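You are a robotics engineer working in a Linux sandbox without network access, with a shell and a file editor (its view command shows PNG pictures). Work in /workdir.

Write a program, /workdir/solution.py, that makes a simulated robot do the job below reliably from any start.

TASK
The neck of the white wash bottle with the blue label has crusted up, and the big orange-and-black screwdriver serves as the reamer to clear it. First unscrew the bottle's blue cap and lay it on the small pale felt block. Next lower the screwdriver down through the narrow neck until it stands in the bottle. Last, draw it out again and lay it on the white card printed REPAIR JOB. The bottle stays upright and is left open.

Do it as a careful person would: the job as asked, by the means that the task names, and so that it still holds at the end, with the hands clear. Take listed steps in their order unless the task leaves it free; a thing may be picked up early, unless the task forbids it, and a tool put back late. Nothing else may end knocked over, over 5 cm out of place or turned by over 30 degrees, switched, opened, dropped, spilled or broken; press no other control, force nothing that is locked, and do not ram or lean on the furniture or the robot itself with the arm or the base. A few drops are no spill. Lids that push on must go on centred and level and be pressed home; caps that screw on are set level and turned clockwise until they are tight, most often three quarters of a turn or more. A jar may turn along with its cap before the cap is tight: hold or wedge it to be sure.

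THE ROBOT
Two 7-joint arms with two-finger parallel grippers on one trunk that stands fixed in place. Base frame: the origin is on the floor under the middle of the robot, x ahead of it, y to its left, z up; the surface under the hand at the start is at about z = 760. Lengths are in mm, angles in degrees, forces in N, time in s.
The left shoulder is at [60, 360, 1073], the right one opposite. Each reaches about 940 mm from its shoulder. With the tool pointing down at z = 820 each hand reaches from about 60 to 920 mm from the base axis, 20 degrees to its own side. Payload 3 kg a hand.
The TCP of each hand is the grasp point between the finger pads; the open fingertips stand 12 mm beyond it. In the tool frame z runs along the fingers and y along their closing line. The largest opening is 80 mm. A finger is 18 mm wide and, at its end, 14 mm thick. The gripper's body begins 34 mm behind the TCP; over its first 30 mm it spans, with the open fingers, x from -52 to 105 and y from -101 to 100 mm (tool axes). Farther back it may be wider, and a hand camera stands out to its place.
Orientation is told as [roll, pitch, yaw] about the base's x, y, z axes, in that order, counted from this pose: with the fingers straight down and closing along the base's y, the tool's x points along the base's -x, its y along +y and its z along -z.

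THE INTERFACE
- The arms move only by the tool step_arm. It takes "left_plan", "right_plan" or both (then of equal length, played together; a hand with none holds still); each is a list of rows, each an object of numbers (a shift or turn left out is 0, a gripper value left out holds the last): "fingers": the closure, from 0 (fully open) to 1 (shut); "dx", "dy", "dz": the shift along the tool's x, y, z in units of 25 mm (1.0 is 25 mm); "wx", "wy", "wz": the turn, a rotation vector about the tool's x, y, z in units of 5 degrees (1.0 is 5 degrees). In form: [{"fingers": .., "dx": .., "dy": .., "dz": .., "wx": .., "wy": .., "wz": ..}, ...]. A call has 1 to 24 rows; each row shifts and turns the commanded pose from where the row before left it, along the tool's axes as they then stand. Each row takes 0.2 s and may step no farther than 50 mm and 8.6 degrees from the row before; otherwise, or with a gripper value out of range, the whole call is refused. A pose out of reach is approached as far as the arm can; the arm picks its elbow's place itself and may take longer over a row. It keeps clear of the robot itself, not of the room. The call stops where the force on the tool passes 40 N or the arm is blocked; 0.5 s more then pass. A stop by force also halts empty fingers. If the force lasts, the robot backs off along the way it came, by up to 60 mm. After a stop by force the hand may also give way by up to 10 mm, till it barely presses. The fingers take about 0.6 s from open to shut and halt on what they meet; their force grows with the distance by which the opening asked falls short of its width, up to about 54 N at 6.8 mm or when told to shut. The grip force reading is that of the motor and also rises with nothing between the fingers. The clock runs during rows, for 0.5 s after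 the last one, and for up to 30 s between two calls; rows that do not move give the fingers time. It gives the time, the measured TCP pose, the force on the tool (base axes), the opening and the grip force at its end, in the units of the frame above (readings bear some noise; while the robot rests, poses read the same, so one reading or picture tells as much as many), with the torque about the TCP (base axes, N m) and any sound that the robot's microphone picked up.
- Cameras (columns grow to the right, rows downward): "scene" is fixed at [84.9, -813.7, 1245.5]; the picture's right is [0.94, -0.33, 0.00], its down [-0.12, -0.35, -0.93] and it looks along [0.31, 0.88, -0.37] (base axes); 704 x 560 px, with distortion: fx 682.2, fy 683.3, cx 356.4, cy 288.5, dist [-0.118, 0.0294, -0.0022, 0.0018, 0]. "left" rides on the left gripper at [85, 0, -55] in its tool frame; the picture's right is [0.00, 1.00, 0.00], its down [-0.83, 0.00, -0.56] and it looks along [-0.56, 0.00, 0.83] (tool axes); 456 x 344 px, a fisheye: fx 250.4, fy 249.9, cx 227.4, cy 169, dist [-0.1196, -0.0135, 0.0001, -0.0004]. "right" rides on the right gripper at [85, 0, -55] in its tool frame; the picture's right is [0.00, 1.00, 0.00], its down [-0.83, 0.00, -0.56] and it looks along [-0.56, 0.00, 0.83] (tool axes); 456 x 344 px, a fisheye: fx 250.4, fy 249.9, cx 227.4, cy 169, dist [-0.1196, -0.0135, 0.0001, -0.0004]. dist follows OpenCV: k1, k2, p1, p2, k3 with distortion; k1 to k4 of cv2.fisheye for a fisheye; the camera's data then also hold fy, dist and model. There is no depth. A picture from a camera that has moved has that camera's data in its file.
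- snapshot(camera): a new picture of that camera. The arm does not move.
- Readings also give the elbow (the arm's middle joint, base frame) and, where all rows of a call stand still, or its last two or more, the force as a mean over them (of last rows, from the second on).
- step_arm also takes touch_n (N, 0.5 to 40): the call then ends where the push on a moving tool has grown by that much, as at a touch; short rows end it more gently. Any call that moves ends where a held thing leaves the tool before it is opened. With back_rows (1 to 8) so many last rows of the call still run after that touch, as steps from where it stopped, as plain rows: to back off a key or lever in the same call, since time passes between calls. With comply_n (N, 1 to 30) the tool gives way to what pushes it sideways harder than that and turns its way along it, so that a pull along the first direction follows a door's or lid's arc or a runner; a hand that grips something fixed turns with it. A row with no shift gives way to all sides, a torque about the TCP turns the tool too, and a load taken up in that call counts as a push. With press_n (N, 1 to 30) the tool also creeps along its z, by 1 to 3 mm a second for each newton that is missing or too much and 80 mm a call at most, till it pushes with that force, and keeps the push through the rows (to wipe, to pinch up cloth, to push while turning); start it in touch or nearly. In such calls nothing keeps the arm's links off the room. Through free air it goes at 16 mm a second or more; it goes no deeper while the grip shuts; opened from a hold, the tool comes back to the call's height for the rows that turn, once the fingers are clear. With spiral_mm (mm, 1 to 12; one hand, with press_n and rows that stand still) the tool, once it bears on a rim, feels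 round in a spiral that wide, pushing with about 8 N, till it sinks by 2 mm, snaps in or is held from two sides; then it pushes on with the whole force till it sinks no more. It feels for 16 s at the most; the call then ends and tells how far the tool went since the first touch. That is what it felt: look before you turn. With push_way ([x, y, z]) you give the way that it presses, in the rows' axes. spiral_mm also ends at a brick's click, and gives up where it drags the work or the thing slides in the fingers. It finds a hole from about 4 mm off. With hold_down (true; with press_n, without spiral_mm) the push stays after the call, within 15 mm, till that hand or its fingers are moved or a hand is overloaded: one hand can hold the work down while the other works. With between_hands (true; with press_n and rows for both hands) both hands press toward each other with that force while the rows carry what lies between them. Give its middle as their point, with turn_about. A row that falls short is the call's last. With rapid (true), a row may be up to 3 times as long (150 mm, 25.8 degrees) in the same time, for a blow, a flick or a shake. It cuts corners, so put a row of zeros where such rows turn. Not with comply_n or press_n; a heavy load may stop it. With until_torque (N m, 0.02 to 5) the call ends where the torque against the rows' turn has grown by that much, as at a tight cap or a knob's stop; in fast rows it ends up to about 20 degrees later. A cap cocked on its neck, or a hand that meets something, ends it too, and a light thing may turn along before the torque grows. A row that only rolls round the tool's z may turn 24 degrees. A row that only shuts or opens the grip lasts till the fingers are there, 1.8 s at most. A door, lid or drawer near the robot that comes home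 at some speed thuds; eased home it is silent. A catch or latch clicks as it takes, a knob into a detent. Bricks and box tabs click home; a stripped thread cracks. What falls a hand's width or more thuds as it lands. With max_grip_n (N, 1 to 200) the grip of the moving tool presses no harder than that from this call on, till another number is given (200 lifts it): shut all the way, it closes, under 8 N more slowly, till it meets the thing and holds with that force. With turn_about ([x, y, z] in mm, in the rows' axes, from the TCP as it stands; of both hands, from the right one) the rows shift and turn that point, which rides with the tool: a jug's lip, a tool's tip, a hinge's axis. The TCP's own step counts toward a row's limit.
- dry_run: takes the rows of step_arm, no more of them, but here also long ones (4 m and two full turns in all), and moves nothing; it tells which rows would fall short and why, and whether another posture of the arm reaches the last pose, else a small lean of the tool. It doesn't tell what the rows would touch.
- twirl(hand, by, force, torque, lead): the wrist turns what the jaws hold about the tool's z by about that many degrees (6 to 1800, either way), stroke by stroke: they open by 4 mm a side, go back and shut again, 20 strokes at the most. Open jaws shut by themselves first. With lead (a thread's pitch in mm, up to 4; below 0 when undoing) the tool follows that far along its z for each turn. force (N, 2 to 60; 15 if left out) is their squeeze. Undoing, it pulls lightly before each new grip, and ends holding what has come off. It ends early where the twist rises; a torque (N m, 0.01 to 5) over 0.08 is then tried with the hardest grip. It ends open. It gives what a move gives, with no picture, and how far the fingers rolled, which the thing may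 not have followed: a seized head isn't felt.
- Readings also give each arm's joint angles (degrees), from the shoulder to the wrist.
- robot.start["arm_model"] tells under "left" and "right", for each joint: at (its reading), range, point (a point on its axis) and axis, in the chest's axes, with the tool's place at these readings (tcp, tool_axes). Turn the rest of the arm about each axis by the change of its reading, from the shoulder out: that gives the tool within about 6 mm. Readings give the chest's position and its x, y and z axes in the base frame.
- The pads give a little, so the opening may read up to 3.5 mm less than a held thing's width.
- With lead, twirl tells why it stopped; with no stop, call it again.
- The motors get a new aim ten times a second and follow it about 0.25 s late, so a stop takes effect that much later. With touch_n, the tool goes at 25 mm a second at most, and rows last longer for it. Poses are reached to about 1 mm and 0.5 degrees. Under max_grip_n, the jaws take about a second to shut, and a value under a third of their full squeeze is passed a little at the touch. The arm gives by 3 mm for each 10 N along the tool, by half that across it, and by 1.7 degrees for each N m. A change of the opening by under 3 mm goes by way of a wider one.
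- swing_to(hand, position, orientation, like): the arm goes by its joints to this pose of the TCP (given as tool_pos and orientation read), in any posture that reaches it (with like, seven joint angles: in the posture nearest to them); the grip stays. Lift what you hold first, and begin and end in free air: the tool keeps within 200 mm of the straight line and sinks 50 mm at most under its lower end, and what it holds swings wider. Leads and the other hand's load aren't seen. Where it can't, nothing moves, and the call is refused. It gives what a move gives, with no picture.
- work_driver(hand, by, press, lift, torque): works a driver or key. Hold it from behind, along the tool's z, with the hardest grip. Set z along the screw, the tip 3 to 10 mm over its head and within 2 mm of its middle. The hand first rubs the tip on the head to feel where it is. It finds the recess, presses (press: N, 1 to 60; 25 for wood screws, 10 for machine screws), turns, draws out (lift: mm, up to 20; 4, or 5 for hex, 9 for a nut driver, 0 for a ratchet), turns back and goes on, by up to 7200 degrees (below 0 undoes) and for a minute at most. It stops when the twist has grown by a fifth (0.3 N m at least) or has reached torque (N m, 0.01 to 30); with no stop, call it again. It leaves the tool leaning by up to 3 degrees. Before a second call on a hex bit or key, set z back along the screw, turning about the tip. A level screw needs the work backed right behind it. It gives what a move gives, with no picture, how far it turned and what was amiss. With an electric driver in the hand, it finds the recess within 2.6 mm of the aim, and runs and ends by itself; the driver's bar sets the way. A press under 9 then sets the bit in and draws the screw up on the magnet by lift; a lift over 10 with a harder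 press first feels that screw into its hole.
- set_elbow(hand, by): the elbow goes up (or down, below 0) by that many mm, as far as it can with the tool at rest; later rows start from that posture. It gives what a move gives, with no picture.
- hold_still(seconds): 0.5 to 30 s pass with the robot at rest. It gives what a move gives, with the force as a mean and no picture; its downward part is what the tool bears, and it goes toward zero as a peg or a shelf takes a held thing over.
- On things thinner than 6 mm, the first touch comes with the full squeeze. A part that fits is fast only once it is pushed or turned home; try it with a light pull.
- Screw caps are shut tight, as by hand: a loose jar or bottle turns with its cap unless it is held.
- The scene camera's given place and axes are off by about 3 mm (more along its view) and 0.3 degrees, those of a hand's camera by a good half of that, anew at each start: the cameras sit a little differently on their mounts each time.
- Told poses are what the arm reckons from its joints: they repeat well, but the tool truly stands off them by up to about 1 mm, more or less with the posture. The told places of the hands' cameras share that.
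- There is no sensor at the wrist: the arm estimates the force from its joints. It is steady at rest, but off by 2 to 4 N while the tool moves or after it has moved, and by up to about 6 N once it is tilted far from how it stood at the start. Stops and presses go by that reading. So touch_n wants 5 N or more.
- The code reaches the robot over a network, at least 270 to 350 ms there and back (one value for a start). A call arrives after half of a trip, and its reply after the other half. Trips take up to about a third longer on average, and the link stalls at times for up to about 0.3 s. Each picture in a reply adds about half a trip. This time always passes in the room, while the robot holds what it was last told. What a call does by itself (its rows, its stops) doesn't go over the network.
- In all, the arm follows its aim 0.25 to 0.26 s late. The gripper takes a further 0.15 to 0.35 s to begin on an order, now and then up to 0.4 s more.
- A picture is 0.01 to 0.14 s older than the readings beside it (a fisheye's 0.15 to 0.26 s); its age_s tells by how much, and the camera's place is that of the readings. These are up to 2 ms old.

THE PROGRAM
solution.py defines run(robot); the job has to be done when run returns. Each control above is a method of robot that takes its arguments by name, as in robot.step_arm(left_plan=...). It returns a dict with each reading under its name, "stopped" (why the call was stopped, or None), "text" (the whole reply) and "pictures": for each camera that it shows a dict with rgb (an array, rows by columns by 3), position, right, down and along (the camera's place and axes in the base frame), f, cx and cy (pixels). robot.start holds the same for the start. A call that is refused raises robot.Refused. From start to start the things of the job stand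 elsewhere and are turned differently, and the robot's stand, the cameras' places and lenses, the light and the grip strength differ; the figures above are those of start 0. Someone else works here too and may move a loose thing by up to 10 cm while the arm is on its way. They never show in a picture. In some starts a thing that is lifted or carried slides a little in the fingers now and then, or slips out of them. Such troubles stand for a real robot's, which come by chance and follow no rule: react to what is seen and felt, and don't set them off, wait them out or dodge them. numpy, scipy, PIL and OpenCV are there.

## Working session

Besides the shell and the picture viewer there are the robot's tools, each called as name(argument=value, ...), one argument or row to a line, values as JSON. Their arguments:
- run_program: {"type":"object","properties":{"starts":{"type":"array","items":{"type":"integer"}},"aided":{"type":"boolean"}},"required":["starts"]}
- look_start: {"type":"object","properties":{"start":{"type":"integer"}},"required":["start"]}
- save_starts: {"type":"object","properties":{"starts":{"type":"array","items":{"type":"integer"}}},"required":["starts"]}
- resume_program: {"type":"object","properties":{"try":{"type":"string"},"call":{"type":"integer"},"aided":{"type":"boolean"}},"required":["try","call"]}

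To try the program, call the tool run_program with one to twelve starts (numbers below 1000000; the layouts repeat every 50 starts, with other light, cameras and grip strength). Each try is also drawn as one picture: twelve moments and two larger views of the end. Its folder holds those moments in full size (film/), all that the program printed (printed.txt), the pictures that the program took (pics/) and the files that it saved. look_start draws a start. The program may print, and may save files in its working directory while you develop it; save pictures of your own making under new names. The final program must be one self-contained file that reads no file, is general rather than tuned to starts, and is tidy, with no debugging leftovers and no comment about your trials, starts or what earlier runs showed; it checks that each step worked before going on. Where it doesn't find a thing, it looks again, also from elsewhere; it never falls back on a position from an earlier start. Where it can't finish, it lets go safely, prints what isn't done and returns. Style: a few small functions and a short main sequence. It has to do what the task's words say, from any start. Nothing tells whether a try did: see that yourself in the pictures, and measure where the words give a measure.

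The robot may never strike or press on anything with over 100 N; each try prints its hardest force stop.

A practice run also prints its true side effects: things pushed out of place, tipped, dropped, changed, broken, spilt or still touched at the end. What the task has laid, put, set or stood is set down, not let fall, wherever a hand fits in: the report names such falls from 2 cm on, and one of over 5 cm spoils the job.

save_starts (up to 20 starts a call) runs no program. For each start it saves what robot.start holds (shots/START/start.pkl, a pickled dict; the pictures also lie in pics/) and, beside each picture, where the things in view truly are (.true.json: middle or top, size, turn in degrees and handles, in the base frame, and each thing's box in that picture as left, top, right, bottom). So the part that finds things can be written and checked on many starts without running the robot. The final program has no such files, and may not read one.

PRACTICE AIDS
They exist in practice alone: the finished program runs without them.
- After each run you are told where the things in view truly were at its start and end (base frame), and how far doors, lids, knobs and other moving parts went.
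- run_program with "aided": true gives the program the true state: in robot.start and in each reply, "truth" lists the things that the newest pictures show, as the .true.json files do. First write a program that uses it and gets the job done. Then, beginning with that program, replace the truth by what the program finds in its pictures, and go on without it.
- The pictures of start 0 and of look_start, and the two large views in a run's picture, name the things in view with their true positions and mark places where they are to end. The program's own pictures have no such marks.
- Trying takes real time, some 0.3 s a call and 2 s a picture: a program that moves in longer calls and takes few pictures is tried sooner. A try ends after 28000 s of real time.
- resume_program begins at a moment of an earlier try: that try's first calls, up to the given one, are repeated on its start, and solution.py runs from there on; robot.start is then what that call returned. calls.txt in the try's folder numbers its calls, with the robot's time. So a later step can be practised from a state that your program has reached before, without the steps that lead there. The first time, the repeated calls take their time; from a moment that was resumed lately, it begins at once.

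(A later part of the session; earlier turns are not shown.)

```bash
cd /workdir; cat src/d_arm.py
```

```text
# ---------------------------------------------------------------- planning

class Mishap(Exception):
    """A step did not go as planned; it may be tried again."""


class Blocked(Mishap):
    """No clear way was found for an arm."""


class Load(namedtuple("Load", "name hold")):
    """A thing between the fingers; hold is its pose in the tool's frame."""

    @property
    def width(self):
        return 2 * np.interp(inverse(self.hold)[2, 3], *np.array(OUTLINES[self.name]).T)

    @property
    def by_handle(self):
        return self.width > 20


Plan = namedtuple("Plan", "cost planner choice route postures")
TALLEST = 925.0  # swings pass above everything that may stand on the bench
SPAN = 56  # how far the fingers open round the cap and the screwdriver
HAND_BALLS = box_balls(HAND)


def routes_to(contacts, entry, hover, leave):
    """A route is four tool poses joined by straight lines: entry, hover, contact and exit."""
    offsets = np.stack(np.broadcast_arrays(entry, hover, 0 * place(contacts), leave), -2)
    return pose(offsets) @ contacts[..., None, :, :]


def waypoints(routes):
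    """The routes' poses, with two more on each line between them."""
    thirds = np.arange(3)[:, None] / 3 * np.diff(place(routes), axis=-2)[..., None, :]
    steps = (pose(thirds) @ routes[..., :-1, None, :, :]).reshape(routes.shape[:-3] + (-1, 4, 4))
    return np.concatenate([steps, routes[..., -1:, :, :]], -3)


def subdivide(postures, step):
    """The postures after the first one, with more between them to keep the steps short."""
    return np.vstack([np.linspace(a, b, int(abs(b - a).max() / step) + 2)[1:]
                      for a, b in zip(postures, postures[1:])])


def crowding(gap):
    """The cost of having little room."""
    return np.where(gap < 3, np.inf, 0.05 * np.maximum(14 - gap, 0) ** 2)


class Planner:
    """Finds moves for one arm that keep clear of the things and of the other arm.

    The fingers and the load may come close to the thing named by onto. The other arm is taken
    to be in the postures beside, or else at its berth.
    """

    def __init__(self, arm, opening, load=None, onto=None, beside=None, floor=BENCH):
        self.arm, self.chain, self.load, self.onto, self.floor = arm, arm.chain, load, onto, floor
        self.fingers, other = box_balls(fingers(opening)), arm.other
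        tools, links = other.chain.links(np.atleast_2d(other.berth if beside is None else beside))
        self.solids = {name: (BOXES.get(name) or OUTLINES[name], at)
                       for name, at in arm.cell.things.items() if name != "card"}
        self.solids.pop(load and load.name, None)
        if other.load:
            self.solids[other.load.name] = (OUTLINES[other.load.name], tools[0] @ other.load.hold)
        boxes = [(*ball[:3], 0, 0, 0, ball[3] + 10) for ball in np.vstack(links)]
        self.solids["arm"] = (boxes, pose())
        self.solids.update(enumerate((HAND + fingers(80), tool) for tool in tools))

    def gap(self, points, radii=0, dip=0, ignoring=()):
        """How far each row of balls stays from everything, with the floor lowered by dip."""
        gaps = [distance(*solid, points)
                for name, solid in self.solids.items() if name not in ignoring]
        return (np.min(gaps + [points[..., 2] - self.floor + dip], 0) - radii).min(-1)

    def hand_gap(self, tools):
        """The room round the hand and its load at each pose; none if a finger grazes the bench."""
        parts = [(HAND_BALLS, 0), (self.fingers, 11, [self.onto])]
        parts += [(round_balls(*self.load), 25, [self.onto])] if self.load else []
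        gaps = [self.gap(carry(tools, balls[:, :3]), balls[:, 3], *rest) for balls, *rest in parts]
        lowest = carry(tools, self.fingers[:, :3])[..., 2].min(-1)
        return np.where(lowest < BENCH + 4.5, -1, np.min(gaps, 0))

    def link_gap(self, postures, dip=0):
        links = self.chain.links(postures)[1]
        return self.gap(links[..., :3], links[..., 3] + 6, dip)

    def swing_gap(self, postures):
        tools = self.chain.forward(postures)[0]
        off_shoulder = length((place(tools) - self.chain.points[1])[:, :2]) - 190
        return np.min([self.hand_gap(tools), self.link_gap(postures, 50), off_shoulder], 0)

    def plans(self, routes, costs):
        """Yield plans for those of the routes that the arm can take, the better ones first."""
        reach = length(place(routes[:, 2]) - 207 * axis(routes[:, 2]) - self.chain.points[1])
        rough = costs + np.where(reach > 810, np.inf, np.maximum(reach - 700, 0) / 30)
        for part in np.array_split(np.flatnonzero(np.isfinite(rough)), len(rough) // 500 + 1):
            rough[part] += crowding(self.hand_gap(routes[part, 2]))
        order = np.argsort(rough)[:min(np.isfinite(rough).sum(), 240)]
        for first in range(0, len(order), 24):
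            batch = order[first:first + 24]
            stops = waypoints(routes[batch])
            postures, strain = self.follow(stops)
            totals = costs[batch] + crowding(self.hand_gap(stops).min(1)) + strain
            for i in np.argsort(totals)[:np.isfinite(totals).sum()]:
                yield Plan(totals[i], self, batch[i], routes[batch[i]], postures[i, ::3])

    def follow(self, stops, tries=14):
        """The easiest postures along each row of waypoints, and how hard they are."""
        seeds = RNG.uniform((-90, -30, -70, 60, -150, 20, -170), (90, 60, 70, 160, 150, 150, 80),
                            (len(stops), tries, 7))
        seeds[:, 0], seeds[:, 1] = self.arm.posture, self.arm.rest
        stops = np.repeat(stops, tries, 0)
        posture, _ = self.chain.solve(seeds.reshape(-1, 7), stops[:, 6], 25, relax=0.4)
        posture, _ = self.chain.solve(posture, stops[:, 0])
        postures, fine = [], True
        for goals in stops.swapaxes(0, 1):
            posture, reached = self.chain.solve(posture, goals, 3)
            postures, fine = postures + [posture], fine & reached
        for entry in self.arm.dead_ends:
            fine = fine & (abs(postures[0] - entry).max(1) > 15)
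        postures = np.stack(postures, 1)
        gaps = self.link_gap(postures.reshape(-1, 7)).reshape(len(stops), -1).min(1)
        strain = (crowding(gaps) + np.maximum(60 - gaps, 0) / 40
                  + crowding(self.chain.leeway(postures).min(1))
                  + length(postures[:, 0] - self.arm.posture) / 150
                  + length((postures[:, 6] - self.arm.rest) * (1, 1, 1, 0, 0.5, 0, 0)) / 100
                  + abs(np.diff(postures, axis=1)).max((1, 2)) / 15)
        strain = np.where(fine, strain, np.inf).reshape(-1, tries)
        return postures[strain.argmin(1) + tries * np.arange(len(strain))], strain.min(1)

    def way(self, goal):
        """Postures to swing through, from the present one to the goal."""
        ends, rest = np.array([self.arm.posture, goal]), self.arm.rest
        tools, outward = self.chain.forward(ends)[0], np.sign(self.chain.points[1, 1])
        steps = (shift(z=120), shift(y=200 * outward), shift(y=100 * outward, z=100))
        aside = np.array([self.chain.solve(ends, step @ tools, 10)[0] for step in steps])
        ways = [[via for via in vias if via is not None] for vias in
                product([None, *aside[:, 0]], [None, rest], [None, *aside[:, 1]])]
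        detours = (aside[0].mean(0) + rest) / 2 + RNG.normal(0, 35, (60, 7))
        ways += [[via] for via in np.clip(detours, self.chain.low + 10, self.chain.high - 10)]
        ways = sorted(([ends[0], *way, goal] for way in ways),
                      key=lambda way: length(np.diff(way, axis=0)).sum())
        at_ends = self.swing_gap(ends) - 3
        for way in ways:
            postures = subdivide(way, 3)
            wanted = (at_ends + length(postures[:, None] - ends) / 2).min(1)
            if (self.swing_gap(postures) >= np.minimum(wanted, 25)).all():
                return subdivide(way, 70)
        raise Blocked(f"there is no clear way for the {self.arm.name} arm")

    def viewpoints(self, targets, far, tilts, bearing=0, ignoring=()):
        """Yield plans that give the camera, tilted from straight down, a view of the targets."""
        yaw, tilt, back = combinations(range(0, 360, 20), tilts, (far, 1.2 * far))
        cameras = pose(np.mean(targets, 0)) @ turn(z=yaw + bearing) @ turn(y=tilt) @ DOWN
        cameras = cameras @ shift(z=-back)
        share = np.linspace(0.1, 1, 30)[:, None, None]
        rays = share * place(cameras)[:, None, None] + (1 - share) * np.array(targets)
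        hidden = self.gap(rays.reshape(len(rays), -1, 3), 0, 0, ignoring) < 4
        costs = 3 * np.sin(np.radians(yaw)) ** 2 + abs(abs(tilt) - abs(tilts[0])) / 10 + back / 50
        tools = cameras @ inverse(SIGHT)
        costs += np.maximum(40 - self.hand_gap(tools), 0) / 8
        costs[hidden | (place(tools)[:, 2] < TALLEST + 40)] = np.inf
        return self.plans(routes_to(tools, 0, 0, 0), costs)


def cheapest(plans, what):
    plans = [plan for plan in plans if plan]
    if not plans:
        raise Blocked(f"there is no way to {what}")
    return min(plans, key=lambda plan: plan[0])


# ---------------------------------------------------------------- the robot

class Arm:
    """One arm: its readings, its checked moves, its load and its way back into free air."""

    def __init__(self, cell, name):
        self.cell, self.name, start = cell, name, cell.robot.start
        self.chain = Chain(start["arm_model"][name], np.array(start["chest position"]))
        self.rest = np.array([-15, -25, 0, 115, 0, 85, 0.0])
        self.load, self.way_out = None, []
        self.entry, self.dead_ends = self.rest, []  # entry postures: the last, and those to avoid

    @property
    def other(self):
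        return next(arm for arm in self.cell.arms if arm is not self)

    @property
    def pose(self):
        rotation = Rotation.from_euler("xyz", self.read("orientation"), degrees=True).as_matrix()
        return pose(self.read("tool_pos"), rotation) @ DOWN

    @property
    def posture(self):
        return self.read("joint angles")

    @property
    def berth(self):
        """Where the arm waits while the other one works; a load is not carried about for that."""
        return self.posture if self.load else self.rest

    @property
    def opening(self):
        return float(self.read("gripper_width"))

    def read(self, what):
        return np.array(self.cell.reading[f"{self.name}_{what}"], float)

    def look(self):
        reply = self.cell.robot.snapshot(camera=self.name)
        keep(self, reply)  # DEV
        return View(reply["pictures"][self.name], self.cell.things.get("bath"))

    def command(self, rows, **options):
        for first in range(0, len(rows), 24):
            plan = {f"{self.name}_plan": rows[first:first + 24]}
            self.cell.reading = self.cell.robot.step_arm(**plan, **options)
            if self.cell.reading["stopped"]:
                break
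        return self.cell.reading["stopped"]

    def slide(self, goal, step=30, **options):
        """Move the tool in a straight line; with touch_n, tell whether it touched something."""
        change = inverse(self.pose) @ goal
        spin = rotation_vector(change)
        if length(place(change)) < 0.8 and length(spin) < 0.4:
            return False
        count = int(max(length(place(change)) / step, length(spin) / 6)) + 1
        rows = [np.r_[place(change) @ turn(*spin * k / count)[:3, :3] / 25, spin / 5] / count
                for k in range(count)]
        keys = ("dx", "dy", "dz", "wx", "wy", "wz")
        stopped = self.command([dict(zip(keys, map(float, row))) for row in rows], **options)
        miss = inverse(self.pose) @ goal
        log('slide', self, goal, miss, stopped)  # DEV
        self.check_load()
        if stopped and "force" in stopped and "touch_n" in options:
            return True
        if stopped or length(place(miss)) > 5 or length(rotation_vector(miss)) > 2.5:
            self.dead_ends.append(self.entry)
            raise Mishap(f"the {self.name} hand fell short: {stopped or 'out of reach'}")
        return False

    def swing(self, goal):
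        """Go by the joints to a posture, high over the bench."""
        if abs(goal - self.posture).max() < 5:
            return
        low, high = (Planner(self, self.opening, self.load, None, self.other.posture, floor)
                     for floor in (BENCH, TALLEST))
        if low.swing_gap([goal])[0] < 0:
            raise Blocked(f"something is in the {self.name} arm's way")
        for posture in high.way(goal):
            tool = self.chain.forward([posture])[0][0]
            angles = Rotation.from_matrix((tool @ DOWN)[:3, :3]).as_euler("xyz", degrees=True)
            try:
                self.cell.reading = self.cell.robot.swing_to(
                    hand=self.name, position=place(tool).tolist(), orientation=angles.tolist(),
                    like=posture.tolist())
            except self.cell.robot.Refused as refusal:
                log('refused', self, refusal, self.posture, posture, self.other.posture)  # DEV
                self.dead_ends.append(goal)
                raise Blocked(f"the {self.name} arm cannot swing: {refusal}") from None
            log('swing', self, tool, posture, self.cell.reading["stopped"])  # DEV
            self.check_load()
            if self.cell.reading["stopped"]:
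                raise Mishap(f"the {self.name} arm stopped: {self.cell.reading['stopped']}")

    def swing_alone(self, goal):
        """Swing to the goal and send the other arm to its berth, in whichever order is clear."""
        self.other.leave()
        there, away = (self, goal), (self.other, self.other.berth)
        for moves in ([away, there], [there, away], [(self, self.rest), away, there]):
            try:
                for arm, posture in moves:
                    arm.swing(posture)
                return
            except Blocked:
                continue
        raise Blocked("the arms cannot get past each other")

    def enter(self, plan, alone=True):
        """Go to the plan's entry pose."""
        log('enter', self, plan)  # DEV
        self.leave()
        (self.swing_alone if alone else self.swing)(plan.postures[0])
        self.entry, self.way_out = plan.postures[0], [plan.route[0]]

    def leave(self):
        while self.way_out:
            self.slide(self.way_out.pop())

    def open(self, opening):
        self.load = None
        if abs(self.opening - opening) > 3:
            self.command([{"fingers": 1 - opening / 80}])

    def holds(self, width):
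        return 0.8 * width - 3.6 < self.opening < width + 7

    def grip(self, width, force):
        opening = self.opening
        self.command([{"fingers": 1}], max_grip_n=force)
        log('grip', self.name, self.opening)  # DEV
        if not self.holds(width):
            self.open(opening)
            raise Mishap(f"the {self.name} hand did not get its grip")

    def check_load(self):
        if self.load and not self.holds(self.load.width):
            name, self.load = self.load.name, None
            self.cell.fallen.add(name)
            raise Mishap(f"the {name} slipped out of the {self.name} hand")


SURVEY = [(-210, (260, 70, -100, -290)), (-250, (440, 340, 165, -15, -195, -385)),
          (-120, (430, 160, -130, -420)), (110, (300, 0, -300))]  # rows of spots round the bath
SUMMITS = {"bottle": 150, "block": 15}  # how high to look for things


class Cell:
    """The robot, where things were last seen, and the states of those that are still trusted."""

    def __init__(self, robot):
        self.robot, self.reading = robot, robot.start
        self.things, self.states, self.first_views = {"stand": pose()}, {}, {}
        self.fallen = set()  # things that slipped out of a hand and have not been set down since
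        self.arms = [Arm(self, "left"), Arm(self, "right")]

    def carrier(self, name):
        return next((arm for arm in self.arms if arm.load and arm.load.name == name), None)

    def doubt(self, *names):
        for name in names:
            self.states.pop(name, None)
            self.first_views.pop(name, None)

    def find(self, name, views, low, high):
        fit = recognise(name, views, low, high, self.things.get(name))
        if fit:
            self.things[name], self.states[name] = fit
            self.first_views.setdefault(name, views[-1])
        if fit and fit[1] == "standing":
            self.things["bottle"], self.states["bottle"] = shift(*place(fit[0])[:2], BENCH), "open"
        return fit

    def see(self, name, view):
        """Look for a thing near its last place. The lean of a standing one needs two views."""
        views = [self.first_views[name], view] if self.states.get(name) == "standing" else [view]
        spot = place(self.things[name])
        if not self.find(name, views, spot - 130, spot + 130):
            self.doubt(name)

    def confirm(self, name, view):
        self.see(name, view)
        if name not in self.states:
            raise Mishap(f"the {name} is not to be seen where it was")

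    def view_of(self, spot, far, tilts):
        """A picture of a spot from the hand that is better placed, an empty one if possible."""
        plans = [next(Planner(arm, 80, arm.load).viewpoints([spot], far, tilts), None)
                 for arm in self.arms]
        empty = [plan for plan in plans if plan and not plan.planner.load]
        plan = cheapest(empty or plans, "look at the bench")
        plan.planner.arm.enter(plan)
        return plan.planner.arm.look()

    def search(self, names, spots, region, far, tilts):
        """Look at spot after spot until all the named things are found in the region."""
        views = []
        for spot in spots:
            try:
                views.append(self.view_of(spot, far, tilts))
            except Blocked:
                log('search blocked', spot)  # DEV
                continue
            names = [name for name in names if not self.find(name, views, *region)]
            if not names:
                return
        raise Mishap("cannot find the " + " or the ".join(names))

    def need(self, *names):
        """Search for those of the things that are neither trusted nor carried."""
        if "bath" not in self.states:
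            spots = [(x, y, 880) for y in (200, 0, 400) for x in (590, 830, 700)]
            self.search(["bath"], spots, ((380, -250), (1050, 450)), 360, (-15, -30, -45))
        names = [name for name in names if name not in self.states and not self.carrier(name)]
        if names:
            bath = place(self.things["bath"])
            spots = [place(self.things[name]) + (0, 0, SUMMITS.get(name, 0))
                     for name in names if name in self.things]
            spots += [bath + (x, y, 15) for x, ys in SURVEY for y in ys]
            self.search(names, spots, (bath - (330, 620, 0), bath + (240, 620, 0)), 320,
                        (-10, -25, 10, -40))
```

```bash
cd /workdir; cat src/a_geometry.py src/c_solids.py; cat src/z_dev.py; cat dev/seed.py; cat build.sh
```

```text
"""Unscrew the wash bottle's cap, ream the neck with the screwdriver and lay both aside.

Lengths are in mm, angles in degrees and forces in N. A pose is a 4 x 4 matrix in the base
frame; most functions also take stacks of poses. Round things have their axis along their z.

The hand cameras find each thing by fitting its outline to the picture. The ultrasonic bath is
the landmark for what is fixed on the bench. Every move is chosen from many candidates for its
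clearance, and checked by a new look or by feel. The job itself is at the end of the file.
"""
from collections import namedtuple
from itertools import islice, product

import cv2
import numpy as np
from scipy.spatial.transform import Rotation

BENCH = 760.0  # height of the bench
DEPTH = 313.0  # from its front edge to the middle of the ultrasonic bath
UP = np.array([0.0, 0.0, 1.0])
RNG = np.random.default_rng(0)


# ---------------------------------------------------------------- poses

def pose(position=(0, 0, 0), rotation=np.eye(3)):
    out = np.zeros(np.broadcast_shapes(np.shape(position)[:-1], np.shape(rotation)[:-2]) + (4, 4))
    out[..., :3, :3], out[..., :3, 3], out[..., 3, 3] = rotation, position, 1
    return out


def shift(x=0, y=0, z=0):
    return pose(np.stack(np.broadcast_arrays(x, y, z), -1))


def turn(x=0, y=0, z=0):
    vector = np.radians(np.stack(np.broadcast_arrays(x, y, z), -1))
    return pose(rotation=Rotation.from_rotvec(vector).as_matrix())


def place(poses):
    return poses[..., :3, 3]


def axis(poses):
    return poses[..., :3, 2]


def carry(poses, points):
    """Points that ride with the poses, in the base frame."""
    return points @ poses[..., :3, :3].swapaxes(-1, -2) + poses[..., None, :3, 3]


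def length(vectors):
    return np.linalg.norm(vectors, axis=-1)


def rotation_vector(poses):
    return Rotation.from_matrix(poses[..., :3, :3]).as_rotvec(degrees=True)


def combinations(*choices):
    """One array for each list of choices; together they run through all combinations."""
    return np.array(list(product(*choices)), float).T


inverse = np.linalg.inv
DOWN = turn(y=180)


# ---------------------------------------------------------------- what things are shaped like

# Rounded boxes in each thing's own frame, each as: middle x, y, z, half sizes, rounding.
BOXES = {
    "stand": [(60, 360, 900, 0, 0, 170, 80), (60, -360, 900, 0, 0, 170, 80),
              (30, 360, 760, 50, 40, 20, 50), (30, -360, 760, 50, 40, 20, 50),
              (-165, 0, 1150, 0, 0, 410, 40), (-130, 0, 1530, 30, 80, 20, 60)],
    "bath": [(0, 0, 63, 55, 89, 63, 0), (-35, 0, 134, 0, 0, 0, 10),           # the bath, and
             (0, -270, 41, 78, 116, 41, 0), (0, 270, 41, 66, 107, 41, 0),     # its neighbours
             (-45, 270, 91, 0, 0, 0, 12), (-165, -300, 0, 42, 78, 9, 0),
             (-155, 280, 0, 40, 78, 9, 0), (-20, 445, 0, 50, 45, 50, 0),
             (-140, 480, 0, 20, 85, 15, 0), (-250, 563, 0, 25, 25, 95, 0),
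             (152, -555, 0, 75, 95, 245, 0), (270, 0, 0, 25, 700, 175, 0),
             (270, 640, 0, 40, 40, 1500, 0)],
    "block": [(0, 0, 12.5, 30, 20, 12.5, 0)],
    "card": [(0, 0, 0, 64, 38, 2, 0)],
}
# Outlines of round things, each point as: z, radius.
OUTLINES = {
    "bottle": [(0, 30), (112, 30), (140, 16), (161, 16)],
    "cap": [(0, 16), (16, 16)],
    "driver": [(-102, 14), (-90, 16), (-45, 16), (-25, 13), (-2, 13), (1, 3), (102, 3)],
}
HAND = [(0, 0, -72, 14, 95, 32, 6), (-38, 0, -62, 11, 13, 15, 3), (92, 0, -65, 0, 0, 0, 22),
        (52, 0, -83, 25, 0, 8, 8), (0, 0, -190, 0, 0, 55, 50), (0, 62, -133, 0, 13, 0, 26),
        (0, -72, -122, 0, 23, 0, 12)]
# Balls round the forearm, each as: way back from the wrist, way out along its axis, radius.
FOREARM = [(300, 0, 60), (230, 0, 58), (160, 55, 42), (90, 80, 40), (0, 75, 55), (0, 0, 56)]
SIGHT = shift(85, 0, -55) @ turn(y=-28)  # the hand camera, along the middle of its free view


def fingers(opening):
    return [(0, side * (opening / 2 + out), z, 7, 5, 8, 2)
            for side in (-1, 1) for out, z in ((7, 2), (19, -24))]


def box_balls(boxes):
    """Balls (x, y, z, radius) that cover the boxes' surfaces."""
    balls = []
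    for box in np.array(boxes, float):
        grid = combinations(*(np.linspace(-h, h, int(np.ceil(h / 7)) + 1) for h in box[3:6])).T
        skin = grid[(abs(grid) >= box[3:6]).any(1)]
        balls.append(np.c_[skin + box[:3], [box[6]] * len(skin)])
    return np.vstack(balls)


def round_balls(name, at):
    """Balls along the axis of a round thing at a pose."""
    heights, radii = np.array(OUTLINES[name]).T
    along = np.linspace(heights[0] + 8, heights[-1] - 3, 2 + (heights[-1] - heights[0]) // 10)
    return np.c_[carry(at, along[:, None] * UP), np.interp(along, heights, radii)]


def distance(shape, at, points):
    """Signed distance from points to a shape (boxes or an outline) at a pose."""
    shape, local = np.array(shape, np.float32), np.float32((points - place(at)) @ at[:3, :3])
    if shape.shape[1] == 2:
        heights, radii = shape.T
        aside = np.hypot(local[..., 0], local[..., 1]) - np.interp(local[..., 2], heights, radii)
        beyond = np.maximum(heights[0] - local[..., 2], local[..., 2] - heights[-1])
        return signed([aside, beyond])
    return np.min([signed([abs(local[..., k] - box[k]) - box[k + 3] for k in range(3)]) - box[6]
                   for box in shape], 0)


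def signed(excess):
    """Signed distance to a box, from how far points lie beyond each pair of its faces."""
    return np.sqrt(sum(np.maximum(e, 0) ** 2 for e in excess)) + np.minimum(np.max(excess, 0), 0)


# ---------------------------------------------------------------- kinematics

class Chain:
    """One arm's joints. All methods take and give stacks of postures."""

    def __init__(self, model, chest):
        self.zero, self.points = np.array(model["at"]), np.array(model["point"]) + chest
        self.axes = np.array(model["axis"]) / length(model["axis"])[:, None]
        self.tool = pose(np.array(model["tcp"]) + chest, np.array(model["tool_axes"]).T)
        self.low, self.high = np.array(model["range"]).T
        self.low[3] += 30  # keep the elbow from straightening

    def forward(self, postures):
        """The tool's poses, and a point on each joint's axis with that axis."""
        frame, points, axes, changes = pose(), [], [], np.array(postures) - self.zero
        for point, direction, angles in zip(self.points, self.axes, changes.T):
            frame = frame @ pose(point) @ turn(*np.outer(direction, angles)) @ pose(-point)
            points.append(frame[:, :3, :3] @ point + place(frame))
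            axes.append(frame[:, :3, :3] @ direction)
        return frame @ self.tool, np.stack(points, 1), np.stack(axes, 1)

    def solve(self, postures, goals, rounds=6, relax=0):
        """Postures that reach the goals, and which do; relax eases them off the limits."""
        middle, half = (self.high + self.low) / 2, (self.high - self.low) / 2
        for left in range(rounds, 0, -1):
            tools, points, axes = self.forward(postures)
            error = np.c_[(place(goals) - place(tools)) / 300,
                          np.radians(rotation_vector(goals @ inverse(tools)))]
            columns = np.dstack([np.cross(axes, place(tools)[:, None] - points) / 300, axes])
            rows = columns.swapaxes(1, 2)
            wish = (-relax * (left > 4) * ((postures - middle) / half) ** 7)[..., None]
            step = wish + columns @ np.linalg.solve(rows @ columns + 1e-3 * np.eye(6),
                                                    error[..., None] - rows @ wish)
            step = np.degrees(step[..., 0] / np.maximum(1, abs(step).max(1) / 0.4))
            postures = np.clip(postures + step, self.low, self.high)
        return postures, length(error) < 0.005

    def leeway(self, postures):
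        return np.minimum(postures - self.low, self.high - postures).min(-1)

    def links(self, postures):
        """The tool's poses, and balls that cover the arm from the upper arm to the wrist."""
        tools, points, axes = self.forward(postures)
        shoulder, elbow, wrist = points[:, 1], points[:, 3], points[:, 5]
        fore = axes[:, 4] * np.sign(np.sum(axes[:, 4] * (wrist - elbow), 1))[:, None]
        balls = [(0.3 * shoulder + 0.7 * points[:, 2], 65),
                 (elbow - 50 * axes[:, 3], 62), (elbow + 50 * axes[:, 3], 62),
                 ((wrist + place(tools) - 207 * axis(tools)) / 2, 54)]
        balls += [(wrist - back * fore + out * axes[:, 5], radius) for back, out, radius in FOREARM]
        return tools, np.stack([np.c_[p, np.full(len(p), r)] for p, r in balls], 1)


import pickle as _pickle, time as _time
_KEPT = []
_T0 = _time.process_time()
def _f(x):
    if isinstance(x, Arm): return x.name[0].upper()
    if isinstance(x, np.ndarray) and x.shape == (4, 4): return '[%.1f %.1f %.1f | %s]' % (*place(x), ' '.join('%.0f' % a for a in rotation_vector(x)))
    if isinstance(x, np.ndarray): return '[' + ' '.join('%.0f' % a for a in x) + ']'
    if isinstance(x, (float, np.floating)): return '%.2f' % x
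    return str(x)
_LOG = []
def log(kind, *a):
    if kind == 'slide':
        arm, goal, miss, stopped = a
        a = (arm, place(goal), 'miss', length(place(miss)), length(rotation_vector(miss)), arm.posture, 'F', arm.read('wrist_force'), stopped or '')
    if kind == 'swing':
        arm, tool, posture, stopped = a
        a = (arm, place(tool), arm.posture, 'off', abs(arm.posture - posture).max(), stopped or '')
    if kind == 'enter':
        arm, plan = a
        a = (arm, 'cost', plan.cost, plan.route[2], 'gap', plan.planner.hand_gap(waypoints(plan.route)).min(), 'links', plan.planner.link_gap(plan.postures).min(), plan.postures[2])
    if kind == 'gauge':
        arm, found, score = a
        a = (arm, found, score, 'hold', inverse(arm.pose) @ found, 'was', arm.load.hold)
    _LOG.append('%5.1f %s %s' % (_time.process_time() - _T0, kind, ' '.join(map(_f, a))))
    with open('log.txt', 'a') as f: f.write(_LOG[-1] + '\n')
_NAMES = dict(bottle='board wash bottle', cap='blue bottle cap', block='felt polishing block', driver='cross screwdriver', card='index card', bath='steel ultrasonic bath')
_TRUE = {}
def keep(arm, reply):
    truth = {t['name']: t for t in reply.get('truth') or []}
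    _TRUE.update({n: truth[k] for n, k in _NAMES.items() if k in truth})
    _KEPT.append(dict(cam=arm.name, pic=dict(reply['pictures'][arm.name]), now={k: v for k, v in arm.cell.reading.items() if k not in ('pictures', 'truth')},
                      truth={n: truth[k] for n, k in _NAMES.items() if k in truth}, true_all=dict(_TRUE), things=dict(arm.cell.things), states=dict(arm.cell.states),
                      loads={a.name: a.load and tuple(a.load) for a in arm.cell.arms}, asked=[]))
    log('look', len(_KEPT) - 1, arm, 't', arm.cell.reading['t'])
def true_fit(name, T):
    t = T[name]; at = shift(*t['centre'][:2], BENCH)
    if name == 'bottle':
        shut = 'cap' not in T or length(np.subtract(T['cap']['centre'], t['centre']) - (0, 0, 74)) < 6
        return at, 'shut' if shut else 'open'
    if name == 'cap': return (at @ shift(z=25), 'on block') if t['centre'][2] > 785 else (at, 'on bench')
    if name == 'bath': return at, 'shut'
    if name == 'driver' and t['centre'][2] > 880:
        h, b = np.array(t['handles'][0]), np.array([*T['bottle']['centre'][:2], 917]); d = (b - h) / length(b - h)
        return pose(b) @ turn(*np.degrees(np.cross(-UP, d))) @ DOWN, 'standing'
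    at = at @ turn(z=t['yaw'])
    return (at @ LYING if name == 'driver' else at), 'lying'
def aid(kind, name, found):
    _KEPT[-1]['asked'].append((kind, name, found))
    t = _KEPT[-1]['truth'].get(name)
    if t: log('   true', {k: v for k, v in t.items() if k != 'name'})
    return 1.0 if t else 0
_recognise = recognise
def recognise(name, views, low, high, last):
    fit = _recognise(name, views, low, high, last)
    _KEPT[-1]['asked'].append(('confirm' if high[0] - low[0] < 270 else 'search', name, fit))
    if name not in _KEPT[-1]['truth']: return fit
    at, state = true_fit(name, _TRUE)
    if fit and length(place(fit[0]) - place(at)) < 8 and fit[1] == state: log('   err', np.round(place(fit[0]) - place(at), 1).tolist())
    elif fit or high[0] - low[0] < 270: log('   WRONG', name, at, state, _TRUE[name])
    return fit
_run, _print = run, print
def print(*a):
    log('PRINT', *a); _print(*a)
def run(robot):
    try: _run(robot)
    finally: _pickle.dump(_KEPT, open('shots.pkl', 'wb'))
# append a seed of known things to the dev solution.py, for resumed tries
import sys,pickle,glob,numpy as np
sh=pickle.load(open(glob.glob(f'/workdir/runs/{sys.argv[1]}*')[0]+'/shots.pkl','rb'))[int(sys.argv[2])]
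T={k:np.round(v,4).tolist() for k,v in sh['things'].items()}
open('/workdir/solution.py','a').write(f'''
_init = Cell.__init__
def _seeded(self, robot):
    _init(self, robot)
    self.things.update({{k: np.array(v) for k, v in {T}.items()}})
    self.states.update({{k: v for k, v in {sh['states']}.items() if k != 'driver'}})
Cell.__init__ = _seeded
''')
#!/bin/bash
cd /workdir
if [ "$1" = final ]; then cat src/[a-e]_*.py | grep -v '# DEV$' > solution.py; else cat src/[a-e]_*.py src/z_dev.py > solution.py; fi
python -m py_compile solution.py && wc -l solution.py
```

```bash
cd /workdir; sed -n 855,885p runs/015_start77/solution.py; sed -n 1000,1030p runs/015_start77/solution.py; cat dev/plt.py dev/mc.py dev/mc3.py; ls dev runs/030_start42 runs/030_start42/pics runs/030_start42/film
```

```text
def driver_grasps(cell):
    grasps = standing_grasps if cell.states["driver"] == "standing" else lying_grasps
    return grasps(cell.things["driver"])


def driver_rakes(cell):
    """Ways for shut fingers to sweep the screwdriver's shaft round to where a hand has more room."""
    lying, planner = cell.things["driver"], Planner(cell.arms[0], SPAN, onto="driver")
    pivot, routes, costs = pose(place(lying) - 60 * axis(lying)), [], []
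    yaw, tilt = combinations(range(0, 360, 10), (0, 15, -15, 26, -26))
    hands = shift(z=abs(tilt) / 7 - 9) @ turn(z=yaw) @ turn(y=tilt) @ DOWN @ shift(z=-12)

    def room(driver):
        return planner.hand_gap(lying_grasps(driver).routes[::18, 2]).max()

    for along, side, far in product((25, 45, 65, 85), (1, -1), (30, 60)):
        swept = pivot @ turn(z=side * np.degrees(far / (along + 60))) @ inverse(pivot) @ lying
        shaft, across = carry(swept, np.arange(10, 101, 10)[:, None] * UP), side * np.cross(UP, axis(lying))
        free = planner.gap(shaft, 3, 100, ["driver"]) > 0 and cell.over_bench(shaft) and room(swept) > room(lying)
        tools = pose(place(lying) + along * level(axis(lying)) - 21 * across) @ hands
        routes.append(routes_to(tools, 190 * UP, 80 * UP, (far + 8) * across))
        costs.append(abs(tilt) / 20 + (max(20 - room(swept), 0) if free else np.inf))
    return Ways(np.concatenate(routes), np.concatenate(costs), None)


def driver_stands(cell, load):
    drivers = pose(place(cell.things["bottle"])) @ turn(z=np.arange(0, 360, 15)) @ STANDING
    tools = drivers @ inverse(load.hold)
    return Ways(routes_to(tools, 165 * UP, 122 * UP, -50 * level(axis(tools))),
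    arm.way_out.append(route[1])
    arm.cell.doubt(name)
    if arm.slide(route[2], 5, touch_n=10):
        raise Mishap(f"the {arm.name} hand met something on its way to the {name}")
    return route


def rake(cell):
    ways = driver_rakes(cell)
    plan = cheapest([next(Planner(arm, 0, onto="driver").plans(ways.routes, ways.costs), None)
                     for arm in cell.arms], "get at the screwdriver")
    route = reach(plan, "driver", lambda: driver_rakes(cell), 0)
    arm = plan.planner.arm
    arm.slide(route[3], 5, touch_n=10)
    arm.way_out = [shift(z=190) @ arm.pose]


def pick_up(cell, name, onto):
    cell.need(name)
    try:
        plan = plan_pick(cell, name, onto)
    except Blocked:
        if cell.states[name] == "lying":
            rake(cell)
        raise
    arm, load = plan.planner.arm, Load(name, GRASPS[name](cell).holds[plan.choice])
    route = reach(plan, name, lambda: GRASPS[name](cell), SPAN)
    arm.grip(load.width, SQUEEZES[name])
    arm.load, arm.way_out = load, [route[3]]
    arm.leave()
    return arm
import os; os.environ['OPENBLAS_NUM_THREADS']='1'; os.environ['OMP_NUM_THREADS']='1'
import sys,pickle,time; sys.path.insert(0,'/workdir/dev'); sys.path.insert(0,'/workdir')
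from study import layout
import solution as S
from solution import *
import builtins; print=builtins.print
S.log=lambda *a:None
f=S._f
class Rb: pass
def make(s):
    r=Rb(); r.start=pickle.load(open(f'/workdir/shots/{s}/start.pkl','rb')); c=Cell(r); c.reading=dict(r.start)
    for a in c.arms: c.reading[a.name+'_joint angles']=a.rest
    T,X0,Y0=layout(s); at=lambda n:shift(*T[n]['centre'][:2],BENCH)@turn(z=T[n]['yaw'])
    def note(n,p,st): c.things[n]=p; c.states[n]=st
    c.note=note; c.forget=c.doubt
    c.note('bath',shift(X0,Y0,BENCH),'shut');c.note('bottle',pose(place(at('board wash bottle'))),'shut');c.note('block',at('felt polishing block'),'lying')
    c.note('card',at('index card'),'lying');c.note('driver',at('cross screwdriver')@LYING,'lying')
    return c
def d(p): return f"{f(p.planner.arm)} c{p.cost:.1f} g{p.planner.hand_gap(waypoints(p.route)).min():.0f}"
def dh(h): return f"(t{-(place(h)@axis(h)):.0f} p{np.degrees(np.arctan2(h[0,2],h[2,2])):.0f})"
def whole(c):
    o=''
    try:
        h,t=plan_unscrewing(c); o+=f'hold {d(h)} az{np.degrees(np.arctan2(h.route[2,1,2],h.route[2,0,2])):.0f} tw {d(t)} '
        p=next(put_plans(t.planner.arm,Load('cap',TWIRL_HOLD),'block')); o+=f'put {d(p)} lean{np.degrees(np.arccos(-p.route[2,2,2].clip(-1,1))):.0f} '
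    except Mishap as e: o+=f'!!{e} '
    c.note('cap',c.things['block']@shift(z=25),'on block')
    try:
        p=plan_pick(c,"driver",'bottle'); hold=driver_grasps(c).holds[p.choice]; o+=f'| pick {d(p)}{dh(hold)} r{np.degrees(np.arcsin(p.route[2,2,1])):.0f} '
        arm=p.planner.arm
    except Mishap as e: o+=f'!!{e} '; arm=c.arms[0]; hold=turn(y=75)@shift(z=50)
    try:
        c.forget("driver"); arm.load=Load("driver",hold); p,w=plan_reaming(arm); arm.load=None; o+=f'ins {d(p)} w {d(w)} '
        c.reading[arm.name+'_joint angles']=p.postures[3]
        c.note('driver',pose(place(c.things["bottle"]))@turn(x=0)@STANDING@turn(*RNG.uniform(-8,8,2)),'standing')
        p=plan_pick(c,"driver",'card'); hold=driver_grasps(c).holds[p.choice]; o+=f'| draw {d(p)}{dh(hold)} '
        p=next(put_plans(p.planner.arm,Load('driver',hold),'card')); o+=f'card {d(p)}'
    except Mishap as e: o+=f'!!{e} '
    return o
if __name__=='__main__':
  for s in map(int,sys.argv[1:]):
    t0=time.time(); o=whole(make(s)); print(s,o,round(time.time()-t0),flush=True)
from plt import *
from multiprocessing import Pool
def balls_of(name,at):
    if name in OUTLINES: return round_balls(name,at)
    b=box_balls(BOXES[name]); return np.c_[carry(at,b[:,:3]),b[:,3]]
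def moved(c,name,rng,margin=8):
    at0=c.things[name]
    for _ in range(200):
        a=rng.uniform(0,6.28); r=rng.uniform(30,100)
        at=shift(r*np.cos(a),r*np.sin(a))@pose(place(at0))@turn(z=rng.uniform(-5,5))@pose(-place(at0))@at0
        b=balls_of(name,at); pl=Planner(c.arms[0],SPAN)
        ign=(name,'cap') if name=='block' else (name,)
        if pl.gap(b[None,:,:3],b[:,3],100,ign)[0]<margin: continue
        if name!='card' and (distance(BOXES['card'],c.things['card'],b[:,:3]*(1,1,0)+(0,0,760))-b[:,3]).min()<0: continue
        if (b[:,0]-b[:,3]).min()<c.things['bath'][0,3]-DEPTH+5: continue
        return at
def scene(s,k,name):
    if s==59:
        c=make(9); c.note('cap',c.things['block']@shift(z=25),'on block'); c.things['driver']=shift(535.8,144.9,BENCH)@turn(z=72)@LYING; return c
    c=make(s); rng=np.random.default_rng(1000*s+k)
    if name in('driver','card'): c.note('cap',c.things['block']@shift(z=25),'on block')
    at=moved(c,name,rng)
    if at is None: return None
    c.things[name]=at if name!='bottle' else pose(place(at)); return c
def skewed(cell,skews,alongs,pitches,rolls=(0,),depths=(5,)):
    along,pitch,roll,skew,depth=combinations(alongs,pitches,rolls,skews,depths)
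    holds,costs=driver_holds(along,pitch,depth); d=facing(cell.things['driver'],1e6*UP)
    p=pose(place(d)+along[:,None]*axis(d))
    ds=[p@turn(z=skew*f)@inverse(p)@d for f in (1/3,2/3,1)]
    tools=ds[-1]@turn(z=roll+180*(pitch<0))@inverse(holds)
    b=round_balls('driver',pose()); pl=Planner(cell.arms[0],SPAN)
    pts=np.concatenate([carry(x,b[:,:3]) for x in ds],1)
    ok=(pl.gap(pts,np.tile(b[:,3],3),100,('driver',))>3)&(pts[:,:,0].min(1)>cell.things['bath'][0,3]-DEPTH+10)
    return tools[ok]
PIT=[s*p for s in(1,-1) for p in range(41,122,10)]
def feas(a):
    c=scene(*a,'driver')
    if c is None: return None
    w=driver_grasps(c); g=Planner(c.arms[0],SPAN).hand_gap(w.routes[:,2]); hd=inverse(w.holds)[:,2,3]<0
    o=[g[hd].max(),g[~hd].max()]
    if max(o)>=3: return o+[9,9,9]
    def best(t,op): return Planner(c.arms[0],op).hand_gap(t).max() if len(t) else -9
    o.append(best(skewed(c,(0,),(25,45,65,85,92),PIT,(0,7,-7)),30))
    o.append(best(skewed(c,(15,-15,30,-30),(-70,-50,-30,35,55,75,85),PIT),SPAN))
    o.append(best(skewed(c,(45,-45,60,-60),(55,75),PIT),80))
    return o
if __name__=='__main__':
    A=[(s,k) for s in range(35) for k in range(6)]
    with Pool(2) as p: R=p.map(feas,A)
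    R=[(a,r) for a,r in zip(A,R) if r]; M=np.array([r for a,r in R])>=3
    print(len(R),'handle',M[:,0].mean(),'cum',[np.round(M[:,:k].any(1).mean(),3) for k in range(2,6)])
    for a,r in R:
        if max(r[:2])<3: print(a,np.round(r))
from top import *
import vis
def one(a):
    c=scene(*a,'driver'); o=str(a)
    for op in (SPAN,80):
        try: p,load,_=plan_pick(c,'driver','bottle',op)
        except Blocked: continue
        new=p.route[2]@load.hold; ch=inverse(facing(c.things['driver'],1e6*UP))@facing(new,1e6*UP)
        return o+f' open{op} '+dh(load.hold)+f' skew{length(rotation_vector(ch)):.0f} '+d(p),[top(c,p.route[2],op,o,[new])]
    return o+' !!stuck',[top(c,label=o+' stuck')]
from mc4 import L
if __name__=='__main__':
    with Pool(2) as p: R=p.map(one,L)
    for o,_ in R: print(o)
    print({k:sum(k in o for o,_ in R) for k in ('open56','open80','!!')})
    vis.mosaic([im for o,ims in sorted(R,key=lambda r:'!!' not in r[0]) for im in ims][:20],5,'/workdir/dev/o.png')
dev:
anchors.py
base.py
chk.py
e1.py
e2.py
ed.py
ev.py
f1.py
g1.py
g2.py
g3.py
g4.py
gall.py
gauges.pkl
gg.py
gg2.py
gg3.py
gv.py
kin.py
lay.png
lay.py
lg.sh
m.png
m0.png
m1.png
mc.py
mc2.py
mc3.py
mc4.py
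mc5.py
mv.py
null.py
o.png
o1.png
o2.png
ov.py
p1.txt
p2.txt
plt.py
pre.py
pt.py
refu.py
rep.py
s1.py
s2.py
s3.py
s4.py
s5.py
s6.py
s7.py
seed.py
sh.py
study.py
study2.py
study3.py
summ.py
synth.py
synth.txt
t118.py
t118b.py
t126.py
t_loose.py
top.py
v1.py
v2.py
v3.py
v4.py
v5.py
v6.py
v7.py
v8.py
vis.py
w1.py
w2.py
whole.py

runs/030_start42:
calls.txt
film
film.png
pics
printed.txt
solution.py

runs/030_start42/film:
00_0s.png
01_15s.png
02_30s.png
03_43s.png
04_84s.png
05_95s.png
06_107s.png
07_121s.png
08_136s.png
09_158s.png
10_181s.png
11_197s.png

runs/030_start42/pics:
000_left.json
000_left.png
000_right.json
000_right.png
000_scene.json
000_scene.png
003_left.json
003_left.png
006_left.json
006_left.png
009_left.json
009_left.png
014_left.json
014_left.png
020_right.json
020_right.png
021_right.json
021_right.png
023_right.json
023_right.png
025_right.json
025_right.png
030_right.json
030_right.png
043_right.json
043_right.png
050_right.json
050_right.png
058_right.json
058_right.png
062_right.json
062_right.png
064_right.json
064_right.png
072_left.json
072_left.png
075_left.json
075_left.png
076_left.json
076_left.png
079_left.json
079_left.png
081_left.json
081_left.png
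084_left.json
084_left.png
085_left.json
085_left.png
088_left.json
088_left.png
```

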